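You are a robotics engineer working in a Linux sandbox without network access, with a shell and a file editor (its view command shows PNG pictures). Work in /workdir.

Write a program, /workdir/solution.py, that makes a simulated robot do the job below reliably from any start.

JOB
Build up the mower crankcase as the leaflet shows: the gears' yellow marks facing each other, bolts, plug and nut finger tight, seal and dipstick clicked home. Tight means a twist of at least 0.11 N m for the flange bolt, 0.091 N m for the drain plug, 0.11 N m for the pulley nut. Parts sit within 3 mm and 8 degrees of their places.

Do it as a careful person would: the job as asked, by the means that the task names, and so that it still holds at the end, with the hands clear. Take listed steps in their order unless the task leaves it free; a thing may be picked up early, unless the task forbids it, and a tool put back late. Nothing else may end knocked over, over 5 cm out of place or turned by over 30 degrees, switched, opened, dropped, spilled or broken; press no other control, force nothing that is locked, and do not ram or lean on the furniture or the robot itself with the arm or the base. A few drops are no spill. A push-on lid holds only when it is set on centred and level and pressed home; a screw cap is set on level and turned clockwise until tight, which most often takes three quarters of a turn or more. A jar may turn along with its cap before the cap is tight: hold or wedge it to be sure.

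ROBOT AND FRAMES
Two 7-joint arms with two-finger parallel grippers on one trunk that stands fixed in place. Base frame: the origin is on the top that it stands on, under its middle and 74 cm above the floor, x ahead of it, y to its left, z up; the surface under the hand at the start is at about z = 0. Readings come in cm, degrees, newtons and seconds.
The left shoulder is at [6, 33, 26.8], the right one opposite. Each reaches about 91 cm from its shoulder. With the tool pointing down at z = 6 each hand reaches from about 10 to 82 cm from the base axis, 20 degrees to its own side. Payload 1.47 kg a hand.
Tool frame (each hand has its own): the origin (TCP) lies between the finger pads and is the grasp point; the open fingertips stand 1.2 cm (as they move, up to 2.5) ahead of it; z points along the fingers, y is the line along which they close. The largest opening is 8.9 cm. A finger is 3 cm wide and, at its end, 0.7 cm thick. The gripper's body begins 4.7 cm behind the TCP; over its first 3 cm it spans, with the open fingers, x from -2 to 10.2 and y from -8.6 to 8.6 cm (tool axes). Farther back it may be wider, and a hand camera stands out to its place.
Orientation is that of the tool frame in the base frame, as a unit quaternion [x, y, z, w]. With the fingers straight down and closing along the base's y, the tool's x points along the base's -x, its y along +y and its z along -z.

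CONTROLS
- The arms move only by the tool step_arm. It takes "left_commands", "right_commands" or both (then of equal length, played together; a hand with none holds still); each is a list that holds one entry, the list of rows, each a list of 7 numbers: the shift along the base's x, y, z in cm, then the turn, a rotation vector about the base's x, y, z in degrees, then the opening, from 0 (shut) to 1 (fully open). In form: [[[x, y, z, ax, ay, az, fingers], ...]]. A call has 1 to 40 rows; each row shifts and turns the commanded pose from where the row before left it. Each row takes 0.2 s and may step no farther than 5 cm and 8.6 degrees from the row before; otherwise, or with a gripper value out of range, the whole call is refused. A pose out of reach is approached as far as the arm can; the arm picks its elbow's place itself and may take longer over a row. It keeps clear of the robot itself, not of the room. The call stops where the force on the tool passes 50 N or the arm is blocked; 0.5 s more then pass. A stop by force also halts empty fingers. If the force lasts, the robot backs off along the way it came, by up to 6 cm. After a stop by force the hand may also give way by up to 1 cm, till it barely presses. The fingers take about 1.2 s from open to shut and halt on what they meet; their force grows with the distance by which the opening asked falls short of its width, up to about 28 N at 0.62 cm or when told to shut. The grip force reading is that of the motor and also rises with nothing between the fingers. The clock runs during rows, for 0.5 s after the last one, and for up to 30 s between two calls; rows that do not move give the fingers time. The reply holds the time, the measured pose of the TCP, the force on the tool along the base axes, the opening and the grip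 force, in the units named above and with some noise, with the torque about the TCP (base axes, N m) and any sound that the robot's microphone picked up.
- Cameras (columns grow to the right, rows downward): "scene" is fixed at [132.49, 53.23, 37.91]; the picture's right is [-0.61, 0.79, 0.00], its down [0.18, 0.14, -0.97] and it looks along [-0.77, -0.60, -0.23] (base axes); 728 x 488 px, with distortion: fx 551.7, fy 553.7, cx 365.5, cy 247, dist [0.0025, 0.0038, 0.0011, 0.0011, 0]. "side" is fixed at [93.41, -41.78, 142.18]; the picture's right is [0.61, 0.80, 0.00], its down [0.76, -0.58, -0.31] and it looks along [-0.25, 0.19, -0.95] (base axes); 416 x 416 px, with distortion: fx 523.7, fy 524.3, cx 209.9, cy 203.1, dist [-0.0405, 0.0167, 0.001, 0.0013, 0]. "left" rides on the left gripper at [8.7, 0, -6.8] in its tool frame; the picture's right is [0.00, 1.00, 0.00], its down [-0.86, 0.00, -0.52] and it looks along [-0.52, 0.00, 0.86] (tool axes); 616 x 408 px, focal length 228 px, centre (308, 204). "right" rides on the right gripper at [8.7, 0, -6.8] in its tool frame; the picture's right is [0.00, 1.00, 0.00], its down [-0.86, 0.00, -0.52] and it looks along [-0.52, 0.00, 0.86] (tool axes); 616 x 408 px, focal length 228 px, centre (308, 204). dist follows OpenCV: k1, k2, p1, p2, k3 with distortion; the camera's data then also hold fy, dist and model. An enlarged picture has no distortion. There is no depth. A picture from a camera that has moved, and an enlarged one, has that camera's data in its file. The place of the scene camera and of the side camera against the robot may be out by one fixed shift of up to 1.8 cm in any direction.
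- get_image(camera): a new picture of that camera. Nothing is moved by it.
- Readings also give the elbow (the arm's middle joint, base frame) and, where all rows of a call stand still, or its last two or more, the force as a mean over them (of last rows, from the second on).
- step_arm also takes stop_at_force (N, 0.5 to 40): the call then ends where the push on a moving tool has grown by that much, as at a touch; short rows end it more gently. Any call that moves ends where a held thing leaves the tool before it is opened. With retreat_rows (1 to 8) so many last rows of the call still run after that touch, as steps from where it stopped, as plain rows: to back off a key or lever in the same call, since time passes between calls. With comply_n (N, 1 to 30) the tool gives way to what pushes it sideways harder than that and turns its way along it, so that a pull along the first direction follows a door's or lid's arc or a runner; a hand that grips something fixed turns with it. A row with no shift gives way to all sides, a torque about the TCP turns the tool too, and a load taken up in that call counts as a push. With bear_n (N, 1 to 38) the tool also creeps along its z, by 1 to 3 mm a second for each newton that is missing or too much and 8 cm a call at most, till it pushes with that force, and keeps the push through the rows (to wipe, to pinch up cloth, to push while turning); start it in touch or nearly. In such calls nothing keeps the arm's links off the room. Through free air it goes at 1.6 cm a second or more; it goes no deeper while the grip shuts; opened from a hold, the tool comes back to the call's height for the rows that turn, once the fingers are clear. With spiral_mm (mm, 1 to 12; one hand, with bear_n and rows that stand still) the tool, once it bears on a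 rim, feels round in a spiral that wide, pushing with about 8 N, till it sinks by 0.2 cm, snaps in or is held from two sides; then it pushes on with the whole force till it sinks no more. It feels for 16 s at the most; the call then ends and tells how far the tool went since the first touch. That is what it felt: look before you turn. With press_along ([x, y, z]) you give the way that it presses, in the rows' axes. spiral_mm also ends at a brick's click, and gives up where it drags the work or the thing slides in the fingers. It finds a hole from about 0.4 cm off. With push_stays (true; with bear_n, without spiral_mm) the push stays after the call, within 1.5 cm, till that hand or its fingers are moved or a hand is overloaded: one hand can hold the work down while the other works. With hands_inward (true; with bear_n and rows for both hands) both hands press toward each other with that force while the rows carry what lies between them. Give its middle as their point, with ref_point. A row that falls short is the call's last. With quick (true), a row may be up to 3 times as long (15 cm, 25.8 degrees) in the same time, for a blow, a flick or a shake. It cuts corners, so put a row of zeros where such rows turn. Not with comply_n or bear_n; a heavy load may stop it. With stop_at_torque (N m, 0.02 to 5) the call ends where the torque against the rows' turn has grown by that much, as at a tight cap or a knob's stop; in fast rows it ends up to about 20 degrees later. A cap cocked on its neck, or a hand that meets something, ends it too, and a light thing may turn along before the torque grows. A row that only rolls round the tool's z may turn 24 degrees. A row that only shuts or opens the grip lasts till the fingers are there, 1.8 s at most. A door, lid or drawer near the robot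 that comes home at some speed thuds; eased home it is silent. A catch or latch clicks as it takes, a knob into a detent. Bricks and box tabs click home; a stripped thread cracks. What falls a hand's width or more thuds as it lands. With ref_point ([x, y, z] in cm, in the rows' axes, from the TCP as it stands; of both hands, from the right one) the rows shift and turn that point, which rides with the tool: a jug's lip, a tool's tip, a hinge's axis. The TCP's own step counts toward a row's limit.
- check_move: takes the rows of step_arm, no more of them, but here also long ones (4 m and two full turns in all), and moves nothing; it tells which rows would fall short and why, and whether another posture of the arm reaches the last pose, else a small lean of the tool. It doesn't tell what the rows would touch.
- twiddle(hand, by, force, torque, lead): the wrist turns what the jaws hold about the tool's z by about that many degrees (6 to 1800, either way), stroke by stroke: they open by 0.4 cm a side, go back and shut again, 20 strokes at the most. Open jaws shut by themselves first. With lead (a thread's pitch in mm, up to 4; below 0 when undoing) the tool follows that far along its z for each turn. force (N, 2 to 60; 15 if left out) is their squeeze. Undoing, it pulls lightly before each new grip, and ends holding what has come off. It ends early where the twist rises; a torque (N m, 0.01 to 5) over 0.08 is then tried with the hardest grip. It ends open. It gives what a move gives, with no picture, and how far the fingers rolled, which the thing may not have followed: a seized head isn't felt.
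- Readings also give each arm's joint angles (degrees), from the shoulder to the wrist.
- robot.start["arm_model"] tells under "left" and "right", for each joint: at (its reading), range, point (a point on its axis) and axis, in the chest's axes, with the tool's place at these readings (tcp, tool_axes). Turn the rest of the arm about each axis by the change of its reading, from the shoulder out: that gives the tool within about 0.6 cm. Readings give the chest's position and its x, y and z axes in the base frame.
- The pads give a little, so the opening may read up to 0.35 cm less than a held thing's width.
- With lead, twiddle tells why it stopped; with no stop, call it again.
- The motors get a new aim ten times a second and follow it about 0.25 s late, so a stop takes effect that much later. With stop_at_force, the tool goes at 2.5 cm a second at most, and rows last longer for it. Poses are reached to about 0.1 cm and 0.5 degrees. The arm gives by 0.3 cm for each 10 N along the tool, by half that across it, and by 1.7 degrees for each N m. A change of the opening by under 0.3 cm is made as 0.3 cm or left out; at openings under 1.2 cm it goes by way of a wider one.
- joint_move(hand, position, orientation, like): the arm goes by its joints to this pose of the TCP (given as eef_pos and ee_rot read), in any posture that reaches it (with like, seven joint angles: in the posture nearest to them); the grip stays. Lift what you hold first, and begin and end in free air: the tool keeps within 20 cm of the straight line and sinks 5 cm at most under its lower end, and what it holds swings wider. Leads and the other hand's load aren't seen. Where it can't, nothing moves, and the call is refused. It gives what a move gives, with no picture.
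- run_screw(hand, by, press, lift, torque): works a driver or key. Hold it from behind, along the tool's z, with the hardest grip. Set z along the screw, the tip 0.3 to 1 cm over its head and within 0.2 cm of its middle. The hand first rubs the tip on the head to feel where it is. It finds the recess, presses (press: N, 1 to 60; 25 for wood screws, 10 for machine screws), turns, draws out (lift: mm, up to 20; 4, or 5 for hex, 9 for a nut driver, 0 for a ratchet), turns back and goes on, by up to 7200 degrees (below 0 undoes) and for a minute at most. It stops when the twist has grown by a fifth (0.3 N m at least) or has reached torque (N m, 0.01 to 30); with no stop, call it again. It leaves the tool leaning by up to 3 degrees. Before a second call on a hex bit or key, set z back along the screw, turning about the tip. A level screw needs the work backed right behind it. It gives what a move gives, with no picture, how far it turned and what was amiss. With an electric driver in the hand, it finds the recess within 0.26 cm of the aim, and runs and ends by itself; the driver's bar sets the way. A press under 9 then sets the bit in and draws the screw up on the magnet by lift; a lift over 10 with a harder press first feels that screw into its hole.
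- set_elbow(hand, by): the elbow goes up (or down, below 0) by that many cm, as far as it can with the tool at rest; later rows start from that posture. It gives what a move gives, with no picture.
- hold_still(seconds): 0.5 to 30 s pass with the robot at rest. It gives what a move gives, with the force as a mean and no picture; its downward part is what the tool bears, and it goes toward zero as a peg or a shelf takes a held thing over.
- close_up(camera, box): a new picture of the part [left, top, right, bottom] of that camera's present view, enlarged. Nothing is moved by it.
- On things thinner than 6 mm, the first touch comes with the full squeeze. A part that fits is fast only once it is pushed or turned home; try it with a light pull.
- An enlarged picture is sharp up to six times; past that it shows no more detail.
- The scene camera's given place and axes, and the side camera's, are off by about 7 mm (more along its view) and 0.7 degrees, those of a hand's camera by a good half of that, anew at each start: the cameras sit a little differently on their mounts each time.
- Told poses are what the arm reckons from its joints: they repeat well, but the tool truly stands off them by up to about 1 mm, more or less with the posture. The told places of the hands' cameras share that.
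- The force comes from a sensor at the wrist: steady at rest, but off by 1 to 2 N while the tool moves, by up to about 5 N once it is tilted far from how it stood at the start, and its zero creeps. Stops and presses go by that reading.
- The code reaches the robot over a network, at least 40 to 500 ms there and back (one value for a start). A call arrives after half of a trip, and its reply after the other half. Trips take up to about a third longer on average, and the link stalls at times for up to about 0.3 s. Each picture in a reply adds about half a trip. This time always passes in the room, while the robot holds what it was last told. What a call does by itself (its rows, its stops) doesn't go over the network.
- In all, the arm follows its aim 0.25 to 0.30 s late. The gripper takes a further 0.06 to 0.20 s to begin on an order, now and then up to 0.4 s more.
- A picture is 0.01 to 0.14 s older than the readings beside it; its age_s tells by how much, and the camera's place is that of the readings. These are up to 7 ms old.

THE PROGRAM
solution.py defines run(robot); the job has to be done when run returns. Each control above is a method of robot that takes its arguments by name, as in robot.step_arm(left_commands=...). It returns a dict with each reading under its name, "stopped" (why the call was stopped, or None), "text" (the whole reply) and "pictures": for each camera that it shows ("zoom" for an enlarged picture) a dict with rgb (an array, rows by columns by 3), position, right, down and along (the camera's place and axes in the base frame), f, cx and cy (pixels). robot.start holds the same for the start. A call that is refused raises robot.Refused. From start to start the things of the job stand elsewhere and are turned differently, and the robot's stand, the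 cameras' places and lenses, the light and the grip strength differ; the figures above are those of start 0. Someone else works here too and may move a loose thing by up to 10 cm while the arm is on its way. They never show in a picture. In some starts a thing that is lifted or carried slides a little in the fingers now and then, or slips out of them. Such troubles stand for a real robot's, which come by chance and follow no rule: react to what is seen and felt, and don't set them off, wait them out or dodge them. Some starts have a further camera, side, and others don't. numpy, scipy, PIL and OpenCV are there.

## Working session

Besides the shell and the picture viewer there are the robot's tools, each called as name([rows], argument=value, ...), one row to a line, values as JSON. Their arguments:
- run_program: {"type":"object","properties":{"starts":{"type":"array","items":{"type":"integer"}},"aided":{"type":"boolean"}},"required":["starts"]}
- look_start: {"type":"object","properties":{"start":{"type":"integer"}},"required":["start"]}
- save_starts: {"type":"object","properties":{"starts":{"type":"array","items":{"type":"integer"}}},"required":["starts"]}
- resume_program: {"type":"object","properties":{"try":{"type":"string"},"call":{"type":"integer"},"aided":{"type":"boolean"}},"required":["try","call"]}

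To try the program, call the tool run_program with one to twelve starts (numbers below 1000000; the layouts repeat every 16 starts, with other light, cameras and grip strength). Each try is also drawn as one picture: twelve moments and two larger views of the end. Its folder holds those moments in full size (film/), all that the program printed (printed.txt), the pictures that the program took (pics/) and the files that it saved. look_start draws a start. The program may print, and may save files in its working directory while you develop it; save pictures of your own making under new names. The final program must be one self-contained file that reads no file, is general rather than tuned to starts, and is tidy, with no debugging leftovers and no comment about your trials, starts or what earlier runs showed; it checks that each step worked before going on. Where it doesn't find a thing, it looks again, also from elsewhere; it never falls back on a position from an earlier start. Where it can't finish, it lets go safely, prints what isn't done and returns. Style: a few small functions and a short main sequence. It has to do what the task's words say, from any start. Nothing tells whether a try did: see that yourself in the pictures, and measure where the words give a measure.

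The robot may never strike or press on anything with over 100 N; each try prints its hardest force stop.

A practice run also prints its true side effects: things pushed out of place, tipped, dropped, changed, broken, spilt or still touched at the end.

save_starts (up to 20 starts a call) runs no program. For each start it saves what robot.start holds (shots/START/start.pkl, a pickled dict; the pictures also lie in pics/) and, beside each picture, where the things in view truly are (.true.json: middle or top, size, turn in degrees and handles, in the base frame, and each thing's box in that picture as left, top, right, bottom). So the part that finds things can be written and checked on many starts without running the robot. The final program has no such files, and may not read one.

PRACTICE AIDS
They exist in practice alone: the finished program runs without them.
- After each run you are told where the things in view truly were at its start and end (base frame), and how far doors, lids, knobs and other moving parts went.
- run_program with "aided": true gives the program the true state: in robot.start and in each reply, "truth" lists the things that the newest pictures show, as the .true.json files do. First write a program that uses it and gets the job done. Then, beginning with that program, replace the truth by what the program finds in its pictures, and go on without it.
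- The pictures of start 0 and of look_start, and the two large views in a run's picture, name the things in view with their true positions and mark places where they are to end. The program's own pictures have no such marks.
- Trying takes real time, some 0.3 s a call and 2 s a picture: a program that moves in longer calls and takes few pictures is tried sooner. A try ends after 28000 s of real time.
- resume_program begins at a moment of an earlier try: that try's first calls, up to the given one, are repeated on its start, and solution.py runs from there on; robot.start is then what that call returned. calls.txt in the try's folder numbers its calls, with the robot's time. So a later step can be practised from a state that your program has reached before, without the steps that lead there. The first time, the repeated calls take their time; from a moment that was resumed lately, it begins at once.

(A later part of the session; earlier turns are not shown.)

```bash
cd /workdir; python3 dev/log.py 023_start34 14 15 -v -w420 | grep -v "inspect\|pass_on\|taking" | tail -70
```

```text
 #1035 t=2142 l [1] grip<overview p=[44.43 13.48 17.92] f=[0.5 0.4 1.] g=1.97 j=[32. -4. -5. 27.] w=6651 
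 pick seal left tool [63.98 36.82 3.82 180. -168.72 15.54] in part [0. 0. 2.85 180. -165. 15.] width 3.20 opening 4.60 cost 0.00 j [-4. 35. 0. 101. -0. 44. 12.]
 #1045 t=2156 l [1] grip<pick p=[63.9 36.9 10.2] f=[0.8 0.5 1.2] g=4.62 j=[-4. 29. 0. -4.] w=6665 
 #1049 t=2161 l [9]  feel<reach_for p=[64.01 36.81 3.84] f=[0.6 0.7 1.] g=4.62 j=[-2. 35. -2. 11.] w=6669 
 #1050 t=2163 l [1] grip<close_on p=[64.03 36.8 3.87] f=[0.5 0.2 1.6] g=2.96 j=[-1. 35. -3. 11.] w=6689 row 1 (left): the held thing left the tool; the commanded pose is now the measured one
 #1051 t=2164 l [1] grip<close_on p=[64.03 36.8 3.87] f=[0.7 0.3 1.4] g=2.96 j=[-1. 35. -3. 11.] w=6699 
 #1052 t=2166 l [7] go<go p=[64.06 36.83 7.9] f=[0.7 0.5 0.9] g=2.96 j=[-1. 31. -3. 11.] w=6706 
 detour [[14.3, 31.6, 5.3], [9.0, -1.9, 20.5], [-0.0, -1.9, 18.5]]
 #1060 t=2174 l [3]  feel<line_up p=[49.75 2.91 20.45] f=[0.6 0.5 0.8] g=2.96 j=[31. 13. 3. -11.] w=6717 
 #1061 t=2176 l [9]  feel<line_up p=[49.63 2.93 17.22] f=[0.5 0.9 0.9] g=3.2 j=[31. 14. 3. -10.] w=6729 
 #1062 t=2178 l [2]  feel<line_up p=[49.62 2.95 17.04] f=[0.4 0.9 1.1] g=3.2 j=[31. 14. 3. -11.] w=6743 row 2 (left): TOUCH
 LOWER from [49.35 3.09 13.95 0.06 53.94 -60.05] to 12.9
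 #1063 t=2180 l [8] {'stop_at_force': 5} feel<sink p=[49.61 2.96 15.89] f=[1.1 0.6 1.1] g=3.2 j=[31. 15. 3. -10.] w=6765 
 LOWERED True [49.37 3.09 13.09 14.42 -43.45 -60.02]
 #1065 t=2182 l [1] grip<release p=[49.61 2.96 15.89] f=[0.9 0.6 1.] g=3.91 j=[31. 15. 3. -10.] w=6779 
 #1066 t=2183 l [3] go<go p=[49.61 2.94 19.93] f=[0.6 0.7 1.] g=3.91 j=[31. 13. 4. -10.] w=6780 
 EXAMINE seal (([-0.06, -0. , 0.76, 14.06, -51.12, 2.45]), 0.67, 'misfit', 2.97, False)
 PRESS (40, 40)
 #1074 t=2194 l [1] grip<press p=[49.48 3.25 21.06] f=[0.7 0.4 1.2] g=2.31 j=[30. 12. 5. -25.] w=6790 
 #1078 t=2200 l [10]  feel<press p=[49.47 3.14 16.95] f=[0.6 0.6 1.2] g=2.31 j=[32. 14. 3. 5.] w=6795 
 #1079 t=2205 l [18] {'stop_at_force': 40} push<press p=[49.39 3.26 15.9] f=[-0.1 1.4 5.9] g=2.31 j=[32. 14. 3. 5.] w=6835 
 #1080 t=2207 l [5] go<go p=[49.65 3.09 17.49] f=[0.7 0.5 1.] g=2.21 j=[32. 14. 3. 5.] w=6851 heard: snap
 #1081 t=2209 l [4] go<go p=[49.71 3.01 22.41] f=[0.9 0.6 1.] g=2.21 j=[31. 11. 4. 5.] w=6853 
 PRESSED True
 EXAMINE seal (([-0.05, -0.05, 0.06, 0.71, -1.8 , 0.]), 0.67, 'misfit', 0.23, True)
STEP 15 dipstick call 1087 t 2214.9
 #1088 t=2218 l [1] grip<overview p=[49.53 3.21 20.98] f=[0.8 0.5 1.1] g=1.9 j=[31. 12. 4. 5.] w=6861 
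 pick dipstick right tool [47.3 20.31 3.65 178.56 -6.37 173.63] in part [-1.66 -0. 1.7 90. 0.05 0.05] width 0.40 opening 1.80 cost 0.32 j [53. 53. 0. 70. -1. 56. -120.]
 #1099 t=2233 r [1] grip<pick p=[43.97 -48.03 30.01] f=[-0.3 0.7 1.] g=1.9 j=[-20. -14. -1. -21.] w=6874 
 #1105 t=2246 r [10]  feel<reach_for p=[47.52 20.31 3.53] f=[-0.7 0.5 1.] g=1.9 j=[50. 54. 3. -120.] w=6887 
 #1106 t=2247 r [1] grip<close_on p=[47.52 20.31 3.54] f=[-0.5 0.4 1.1] g=0.37 j=[50. 54. 3. -120.] w=6897 
 #1107 t=2249 r [6] go<go p=[47.52 20.35 7.6] f=[-0.9 0.7 0.9] g=0.37 j=[50. 51. 4. -120.] w=6903 
 detour [[-0.9, 15.1, 6.1], [-9.0, 13.0, 19.7], [-9.0, -18.1, 19.7], [-4.9, -18.1, 17.7]]
 #1121 t=2271 l [5] go<go p=[44.29 -8.01 22.62] f=[0.2 0.7 0.8] g=4.01 j=[29. 4. 10. 82.] w=6924 
 #1123 t=2273 l [2] go<go p=[44.36 -8.69 21.92] f=[0.8 0.8 1.] g=4.01 j=[29. 5. 10. 82.] w=6926 
 #1124 t=2274 l [6]  feel<reach_for p=[44.45 -10.03 20.5] f=[0.9 0.6 0.8] g=4.01 j=[36. 8. 5. 79.] w=6928 
 #1125 t=2276 l [1] grip<close_on p=[44.43 -10.04 20.51] f=[0. 0.6 0.7] g=2.01 j=[36. 8. 5. 79.] w=6930 
 #1126 t=2277 r [1] grip<release p=[44.52 -14.95 17.98] f=[-0.9 0.2 1.3] g=2.21 j=[6. -6. -0. 58.] w=6931 
 #1127 t=2279 r [6] go<go p=[44.52 -21.36 24.37] f=[-1. 0.5 1.5] g=2.21 j=[1. -12. -6. 62.] w=6933 
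 #1128 t=2280 l [3] go<go p=[44.37 -7.92 22.6] f=[0.9 0.6 0.8] g=2.01 j=[35. 4. 4. 82.] w=6934 
 #1136 t=2291 l [2]  feel<line_up p=[52.47 -1.08 19.56] f=[0.5 0.8 1.] g=2.01 j=[35. 20. 1. 5.] w=6947 
 #1137 t=2292 l [2]  feel<line_up p=[52.41 -1.02 19.12] f=[0.6 0.8 1.2] g=2.01 j=[35. 20. 1. 6.] w=6948 
 LOWER from [52.28 -1.05 12. 0.17 -159.1 -29.91] to 8.4
 #1138 t=2296 l [20] {'stop_at_force': 5} feel<sink p=[52.43 -1.01 15.37] f=[0.3 0.9 1.5] g=2.01 j=[35. 23. 1. 6.] w=6958 
 LOWERED True [52.29 -1.35 8.19 4.04 96.44 -30.06]
 #1140 t=2298 l [1] grip<release p=[52.43 -1.01 15.36] f=[0.5 0.7 0.9] g=2.69 j=[35. 23. 1. 6.] w=6972 
 #1141 t=2300 l [3] go<go p=[52.43 -1.03 19.37] f=[0.4 0.8 1.] g=2.69 j=[35. 20. 1. 6.] w=6973 
 EXAMINE dipstick (([-0.03, 0. , 0.14, 0.71, -64.3 , -0.02]), 0.64, 'misfit', 0.57, False)
 PRESS (40, 40)
 #1151 t=2314 r [1] grip<press p=[52.39 -0.9 18.16] f=[-0.6 0.9 1.1] g=0.0 j=[33. 20. 2. 35.] w=6985 
 #1154 t=2318 r [3]  feel<press p=[52.36 -0.89 16.49] f=[-0.3 0.7 1.1] g=0.0 j=[32. 21. 3. 6.] w=6988 
 #1155 t=2321 r [13] {'stop_at_force': 40} push<press p=[52.34 -0.84 16.1] f=[-3.9 -1.9 19.2] g=0.0 j=[32. 21. 3. 6.] w=7017 
 #1156 t=2323 r [5] go<go p=[52.42 -0.82 16.52] f=[-1. 0.6 0.9] g=0.0 j=[32. 21. 3. 6.] w=7033 
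 #1157 t=2326 r [13] {'stop_at_force': 40} push<press p=[52.39 -0.82 16.08] f=[-5.1 -2.8 20.7] g=0.0 j=[32. 21. 3. 6.] w=7063 
 #1158 t=2328 r [5] go<go p=[52.4 -0.85 16.4] f=[-0.9 0.7 1.2] g=0.0 j=[32. 22. 3. 6.] w=7079 
 #1159 t=2329 r [3] go<go p=[52.34 -0.87 20.42] f=[-0.9 0.9 0.7] g=0.0 j=[32. 19. 3. 6.] w=7080 
 PRESSED False
 EXAMINE dipstick (([-0.09, 0.01, 0.11, 0.89, -53.71, 0.01]), 0.67, 'misfit', 0.45, False)
 PRESS (40, 40, 55)
 #1166 t=2337 r [1] grip<press p=[52.41 -0.87 18.18] f=[-0.7 0.6 0.9] g=0.0 j=[32. 20. 4. 6.] w=7088 
 #1169 t=2340 r [3]  feel<press p=[52.37 -0.89 16.33] f=[-0.8 0.8 0.7] g=0.0 j=[34. 21. 1. 5.] w=7090 
 #1170 t=2343 r [12] {'stop_at_force': 40} push<press p=[52.45 -0.89 16.09] f=[-3.9 -1.8 19.2] g=0.0 j=[34. 21. 1. 5.] w=7120 
 #1171 t=2345 r [5] go<go p=[52.43 -0.85 16.52] f=[-0.7 0.8 1.3] g=0.0 j=[34. 21. 1. 6.] w=7136 
 #1172 t=2348 r [13] {'stop_at_force': 40} push<press p=[52.43 -0.86 16.08] f=[-5.7 -3.3 20.2] g=0.0 j=[34. 21. 1. 6.] w=7171 
 #1173 t=2350 r [5] go<go p=[52.35 -0.88 16.42] f=[-0.7 1. 0.8] g=0.0 j=[33. 21. 2. 5.] w=7186 
 #1174 t=2354 r [16] push<press p=[52.42 -0.89 15.98] f=[-6.3 -5. 24.9] g=0.0 j=[33. 21. 2. 5.] w=7223 heard: snap
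 #1175 t=2356 r [6] go<go p=[52.41 -0.78 16.41] f=[-0.6 0.8 0.8] g=0.0 j=[33. 21. 2. 5.] w=7241 
 #1176 t=2357 r [3] go<go p=[52.46 -0.75 20.44] f=[-0.7 0.7 0.5] g=0.0 j=[33. 19. 2. 5.] w=7242 
 PRESSED True
 EXAMINE dipstick (([-0.06, -0.07, 0.03, 0.72, 33.91, -0.02]), 0.69, 'misfit', 0.19, True)
```

```bash
cd /workdir && ls runs/023_start34; cat runs/023_start34/printed.txt | tail; grep -n -i "snap\|click" runs/02*/out.txt | cut -c1-60,200-420 | head -40
```

```text
calls.txt
film
film.png
out.txt
pics
printed.txt
solution.py
views.pkl
bad [] last 19
runs/021_start0/out.txt:2258:  #1369 t=2761 r step_arm[13] {
runs/021_start0/out.txt:2378:  #1434 t=2855 r step_arm[13] {
runs/021_start10/out.txt:1639:  #955 t=2172 l step_arm[14] {ed in row 14 (left hand): the force on the tool changed by as much as was asked; the commanded pose now lies on the row's line, as far along as the tool got
runs/021_start10/out.txt:1785:  #1037 t=2298 l step_arm[13] 
runs/021_start13/out.txt:1662:  #987 t=1797 l step_arm[16] {
runs/021_start13/out.txt:1805:  #1067 t=1911 r step_arm[13] 
runs/021_start14/out.txt:2530:  #1550 t=2983 r step_arm[13] so far: 71 N stops so far: 13, the hardest at 65 N
runs/021_start14/out.txt:2677:  #1633 t=3109 r step_arm[13] so far: 71 N stops so far: 13, the hardest at 65 N
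runs/021_start3/out.txt:1544:  #893 t=1749 l step_arm[16] {'
runs/021_start3/out.txt:1664:  #959 t=1846 r step_arm[13] {'
runs/021_start4/out.txt:1769:  #1031 t=2262 l step_arm[14] {
runs/021_start4/out.txt:1944:  #1135 t=2413 r step_arm[13] {
runs/021_start8/out.txt:1934:  #1160 t=2487 r step_arm[14] {
runs/021_start8/out.txt:2135:  #1272 t=2674 r step_arm[14] {
runs/023_start34/out.txt:1972:  #1080 t=2207 l step_arm[5]  
runs/023_start34/out.txt:2192:  #1174 t=2354 r step_arm[16] 
runs/023_start37/out.txt:2665:  #1475 t=2546 r step_arm[16] 
runs/023_start37/out.txt:3027:  #1663 t=2803 r step_arm[16] 
runs/023_start44/out.txt:4443:  #2768 t=5429 l step_arm[5]  
runs/023_start44/out.txt:4659:  #2859 t=5584 l step_arm[16] 
runs/023_start47/out.txt:2609:  #1562 t=2984 r step_arm[13] 
```

```bash
cd /workdir && python3 dev/log.py 023_start47 14 15 -v -w200 | grep  "STEP\|push\|EXAM\|PRESS\|LOWER\|heard\|sink\|FAIL" | tail -50; echo; python3 dev/log.py 023_start44 13 -w330 | head -70
```

```text
STEP 14 seal call 1509 t 2908.4
 LOWER from [49.51 -11.87 13.74 0.18 145.68 -30.17] to 12.9
 #1542 t=2954 l [6] {'stop_at_force': 5} feel<sink p=[49.54 -11.92 16.16] f=[-0.4 -0.1 1.3] g=3.2 j=[46. 33. -0. 1.] w=5768 row 5 (left): TOUCH
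 #1544 t=2958 l [2]  feel<sink p=[49.53 -11.88 15.29] f=[-0.8 1.1 4.3] g=3.2 j=[46. 33. 0. 1.] w=5820 
 LOWERED True [49.52 -11.82 12.47 6.33 -57.26 -30.63]
 EXAMINE seal (([0.06, 0.01, 0.19, 0.81, -6.16, -0.07]), 0.72, 'misfit', 0.77, False)
 PRESS (40, 40)
 #1562 t=2984 r [13] {'stop_at_force': 40} push<press p=[49.46 -11.91 15.66] f=[-8.8 -3.3 21.7] g=2.37 j=[27. 7. -2. -4.] w=5903 heard: snap
 PRESSED True
 EXAMINE seal (([-0. , -0.01, 0.04, 2.62, -15.75, 0.09]), 0.7, 'misfit', 0.35, True)
STEP 15 dipstick call 1570 t 2994.3
 LOWER from [52.47 -15.94 12.09 0.06 -122.65 -60.] to 8.4
 #1622 t=3074 l [21] {'stop_at_force': 5} feel<sink p=[52.59 -16.09 15.37] f=[-0.1 -0.4 0.9] g=2.0 j=[43. 47. 6. -11.] w=6008 
 LOWERED True [52.5 -15.81 8.19 0.39 -164.54 -60.22]
 EXAMINE dipstick (([0.01, -0.02, 0.15, 0.45, -15.43, -0.05]), 0.69, 'misfit', 0.61, False)
 PRESS (40, 40)
 #1639 t=3097 r [12] {'stop_at_force': 40} push<press p=[52.46 -15.9 16.11] f=[-6.7 -0.2 21.8] g=0.0 j=[16. 9. 5. -9.] w=6062 
 #1641 t=3102 r [13] {'stop_at_force': 40} push<press p=[52.44 -15.96 16.09] f=[-7.8 -1. 23.8] g=0.0 j=[15. 9. 5. -10.] w=6107 
 PRESSED False
 EXAMINE dipstick (([-0.05, -0.04, 0.13, 1.03, 7.44, -0.06]), 0.69, 'misfit', 0.5, False)
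 PRESS (40, 40, 55)
 #1654 t=3119 r [13] {'stop_at_force': 40} push<press p=[52.47 -15.91 16.1] f=[-5. -0.4 22.6] g=0.0 j=[15. 9. 6. -9.] w=6167 
 #1656 t=3124 r [13] {'stop_at_force': 40} push<press p=[52.51 -15.93 16.1] f=[-5.1 -1. 21.6] g=0.0 j=[15. 9. 6. -9.] w=6216 
 #1658 t=3130 r [16] push<press p=[52.51 -15.98 16.07] f=[-7.2 -1.2 28.1] g=0.0 j=[15. 9. 6. -9.] w=6268 
 PRESSED True
 EXAMINE dipstick (([-0.09, 0.03, 0.14, 1.36, -20.65, -0.05]), 0.68, 'misfit', 0.55, True)

STEP 13 bolt call 1427 t 3075.0
 inspect bolt? [66.53 17.73 0. 0. 0. 0.] -> None
 inspect bolt? [41.46 -4.38 0. 0. 0. 0.] -> None
 inspect bolt? [51.89 35.84 0. 0. 0. 0.] -> None
 inspect bolt? [36.74 -5.28 0. 0. 0. 0.] -> None
 inspect bolt? [52.17 31.41 0. 0. 0. 0.] -> None
 inspect bolt? [27.51 19.64 0. 0. 0. 0.] -> None
 inspect bolt? [66.66 47.8 0. 0. 0. 0.] -> ('nut', ([66.75, 47.85, 0.03, 0. , -90.43, 59.06]), (0.64))
 inspect bolt? [58.92 14.15 0. 0. 0. 0.] -> None
 inspect bolt? [33.19 -4.14 0. 0. 0. 0.] -> None
 inspect bolt? [54.95 30.49 0. 0. 0. 0.] -> None
 inspect bolt? [52.83 49.57 0. 0. 0. 0.] -> None
 inspect bolt? [49.19 36.23 0. 0. 0. 0.] -> None
 SURVEY governor[0,0] governor[0,0] governor[0,0] pulley[6,25] pulley w[5,33] seal[10,42] drain pl[18,26] dipstick[9,15] bolt?[17,38] bolt?[-8,-8] bolt?[-7,5] bolt?[11,-2] bolt?[9,4] bolt?[-7,28] bolt?[-6,26] bolt?[11,4] bolt?[17,9] bolt?[-8,24] bolt?[-9,-20] bolt?[2,28] bolt?[-13,23] bolt?[-9,29] bolt?[-9,40] bolt?[10,20] bolt?
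 FALLEN bolt None
 inspect bolt? [66.65 47.79 0. 0. 0. 0.] -> ('nut', ([66.74, 47.88, 0.04, 0. , -25.8 , -1.2]), (0.65))
 inspect bolt? [42.03 2.1 0. 0. 0. 0.] -> None
 inspect bolt? [42.06 15.22 0. 0. 0. 0.] -> None
 inspect bolt? [60.23 7.59 0. 0. 0. 0.] -> None
 inspect bolt? [58.65 13.69 0. 0. 0. 0.] -> None
 inspect bolt? [43.05 38.23 0. 0. 0. 0.] -> None
 inspect bolt? [43.5 35.91 0. 0. 0. 0.] -> None
 inspect bolt? [60.75 13.89 0. 0. 0. 0.] -> None
 inspect bolt? [66.22 18.77 0. 0. 0. 0.] -> None
 inspect bolt? [41.75 33.62 0. 0. 0. 0.] -> None
 inspect bolt? [40.21 -10.17 0. 0. 0. 0.] -> None
 inspect bolt? [52.05 37.99 0. 0. 0. 0.] -> None
 SURVEY governor[0,0] governor[0,0] governor[0,0] pulley[6,25] seal[10,42] pulley w[5,33] drain pl[18,26] dipstick[9,15] bolt?[7,7] bolt?[-7,-7] bolt?[17,38] bolt?[8,3] bolt?[8,-2] bolt?[-8,6] bolt?[-6,26] bolt?[-13,23] bolt?[-7,28] bolt?[17,9] bolt?[-12,-17] bolt?[-9,-20] bolt?[9,4] bolt?[-8,24] bolt?[11,-2] bolt?[-12,24] bolt?
 FALLEN bolt None
 inspect bolt? [56.58 17. 0. 0. 0. 0.] -> None
 inspect bolt? [42.05 2.63 0. 0. 0. 0.] -> None
 inspect bolt? [66.61 47.8 0. 0. 0. 0.] -> ('nut', ([66.76, 47.88, 0.08, 1.65, -109.81, -0.88]), (0.65))
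 inspect bolt? [57.53 13.31 0. 0. 0. 0.] -> None
 inspect bolt? [57.41 8.04 0. 0. 0. 0.] -> None
 inspect bolt? [41.98 15.57 0. 0. 0. 0.] -> None
 inspect bolt? [43.44 35.94 0. 0. 0. 0.] -> None
 inspect bolt? [36.1 33.39 0. 0. 0. 0.] -> None
 inspect bolt? [43.04 38.28 0. 0. 0. 0.] -> None
 inspect bolt? [66.16 18.7 0. 0. 0. 0.] -> None
 inspect bolt? [37.84 -6.87 0. 0. 0. 0.] -> None
 inspect bolt? [40.07 -10.03 0. 0. 0. 0.] -> None
 SURVEY governor[0,0] governor[0,0] governor[0,0] pulley[6,25] seal[10,42] dipstick[9,15] drain pl[18,26] pulley w[5,33] bolt?[-7,8] bolt?[8,9] bolt?[-22,3] bolt?[-8,5] bolt?[17,38] bolt?[-14,23] bolt?[-10,17] bolt?[-15,18] bolt?[-9,23] bolt?[-10,39] bolt?[8,-15] bolt?[-8,-14] bolt?[-6,25] bolt?[17,9] bolt?[-14,-14] bolt?[-12,-1
 FALLEN bolt [6.31 3.74 11.28]
FAIL the bolt is nowhere to be seen; trying again
 inspect bolt [55.87 13.7 11.28 0. 0. 0.] -> None
 inspect bolt? [42.85 17.63 0. 0. 0. 0.] -> None
 inspect bolt? [57.11 18.52 0. 0. 0. 0.] -> None
 inspect bolt? [27.53 12.91 0. 0. 0. 0.] -> None
 inspect bolt? [41.91 15.34 0. 0. 0. 0.] -> None
 inspect bolt? [66.63 47.71 0. 0. 0. 0.] -> ('nut', ([66.8 , 47.91, 0.01, 3.12, -155.35, -61.05]), (0.67))
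 inspect bolt? [35.91 32.71 0. 0. 0. 0.] -> None
 inspect bolt? [39.1 27.17 0. 0. 0. 0.] -> None
 inspect bolt? [34.85 28.09 0. 0. 0. 0.] -> None
 inspect bolt? [40.29 32.86 0. 0. 0. 0.] -> None
 inspect bolt? [40.04 48.67 0. 0. 0. 0.] -> None
 inspect bolt? [57.79 -4.76 0. 0. 0. 0.] -> None
 SURVEY governor[0,0] governor[0,0] governor[0,0] pulley[6,25] pulley w[5,33] seal[10,42] drain pl[18,26] dipstick[9,15] bolt?[-4,-11] bolt?[17,38] bolt?[-7,5] bolt?[-8,-8] bolt?[11,-2] bolt?[9,4] bolt?[11,4] bolt?[-9,23] bolt?[-9,29] bolt?[-13,24] bolt?[-12,30] bolt?[-10,27] bolt?[-6,30] bolt?[17,9] bolt?[-9,-20] bolt?[3,28] bo
 FALLEN bolt None
 inspect bolt? [45.3 -1.05 0. 0. 0. 0.] -> None
 inspect bolt? [66.62 47.81 0. 0. 0. 0.] -> ('nut', ([66.75, 47.87, 0.09, 0. , -119.56, 58.93]), (0.65))
 inspect bolt? [42.06 15.18 0. 0. 0. 0.] -> None
 inspect bolt? [42.04 1.82 0. 0. 0. 0.] -> None
 inspect bolt? [60.16 7.51 0. 0. 0. 0.] -> None
 inspect bolt? [58.69 13.71 0. 0. 0. 0.] -> None
 inspect bolt? [60.69 13.92 0. 0. 0. 0.] -> None
 inspect bolt? [40.44 33.07 0. 0. 0. 0.] -> None
 inspect bolt? [40.46 38.97 0. 0. 0. 0.] -> None
 inspect bolt? [36.49 33.54 0. 0. 0. 0.] -> None
 inspect bolt? [37.83 39.99 0. 0. 0. 0.] -> None
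 inspect bolt? [39.74 36.89 0. 0. 0. 0.] -> NoneException ignored on flushing sys.stdout:
BrokenPipeError: [Errno 32] Broken pipe
```

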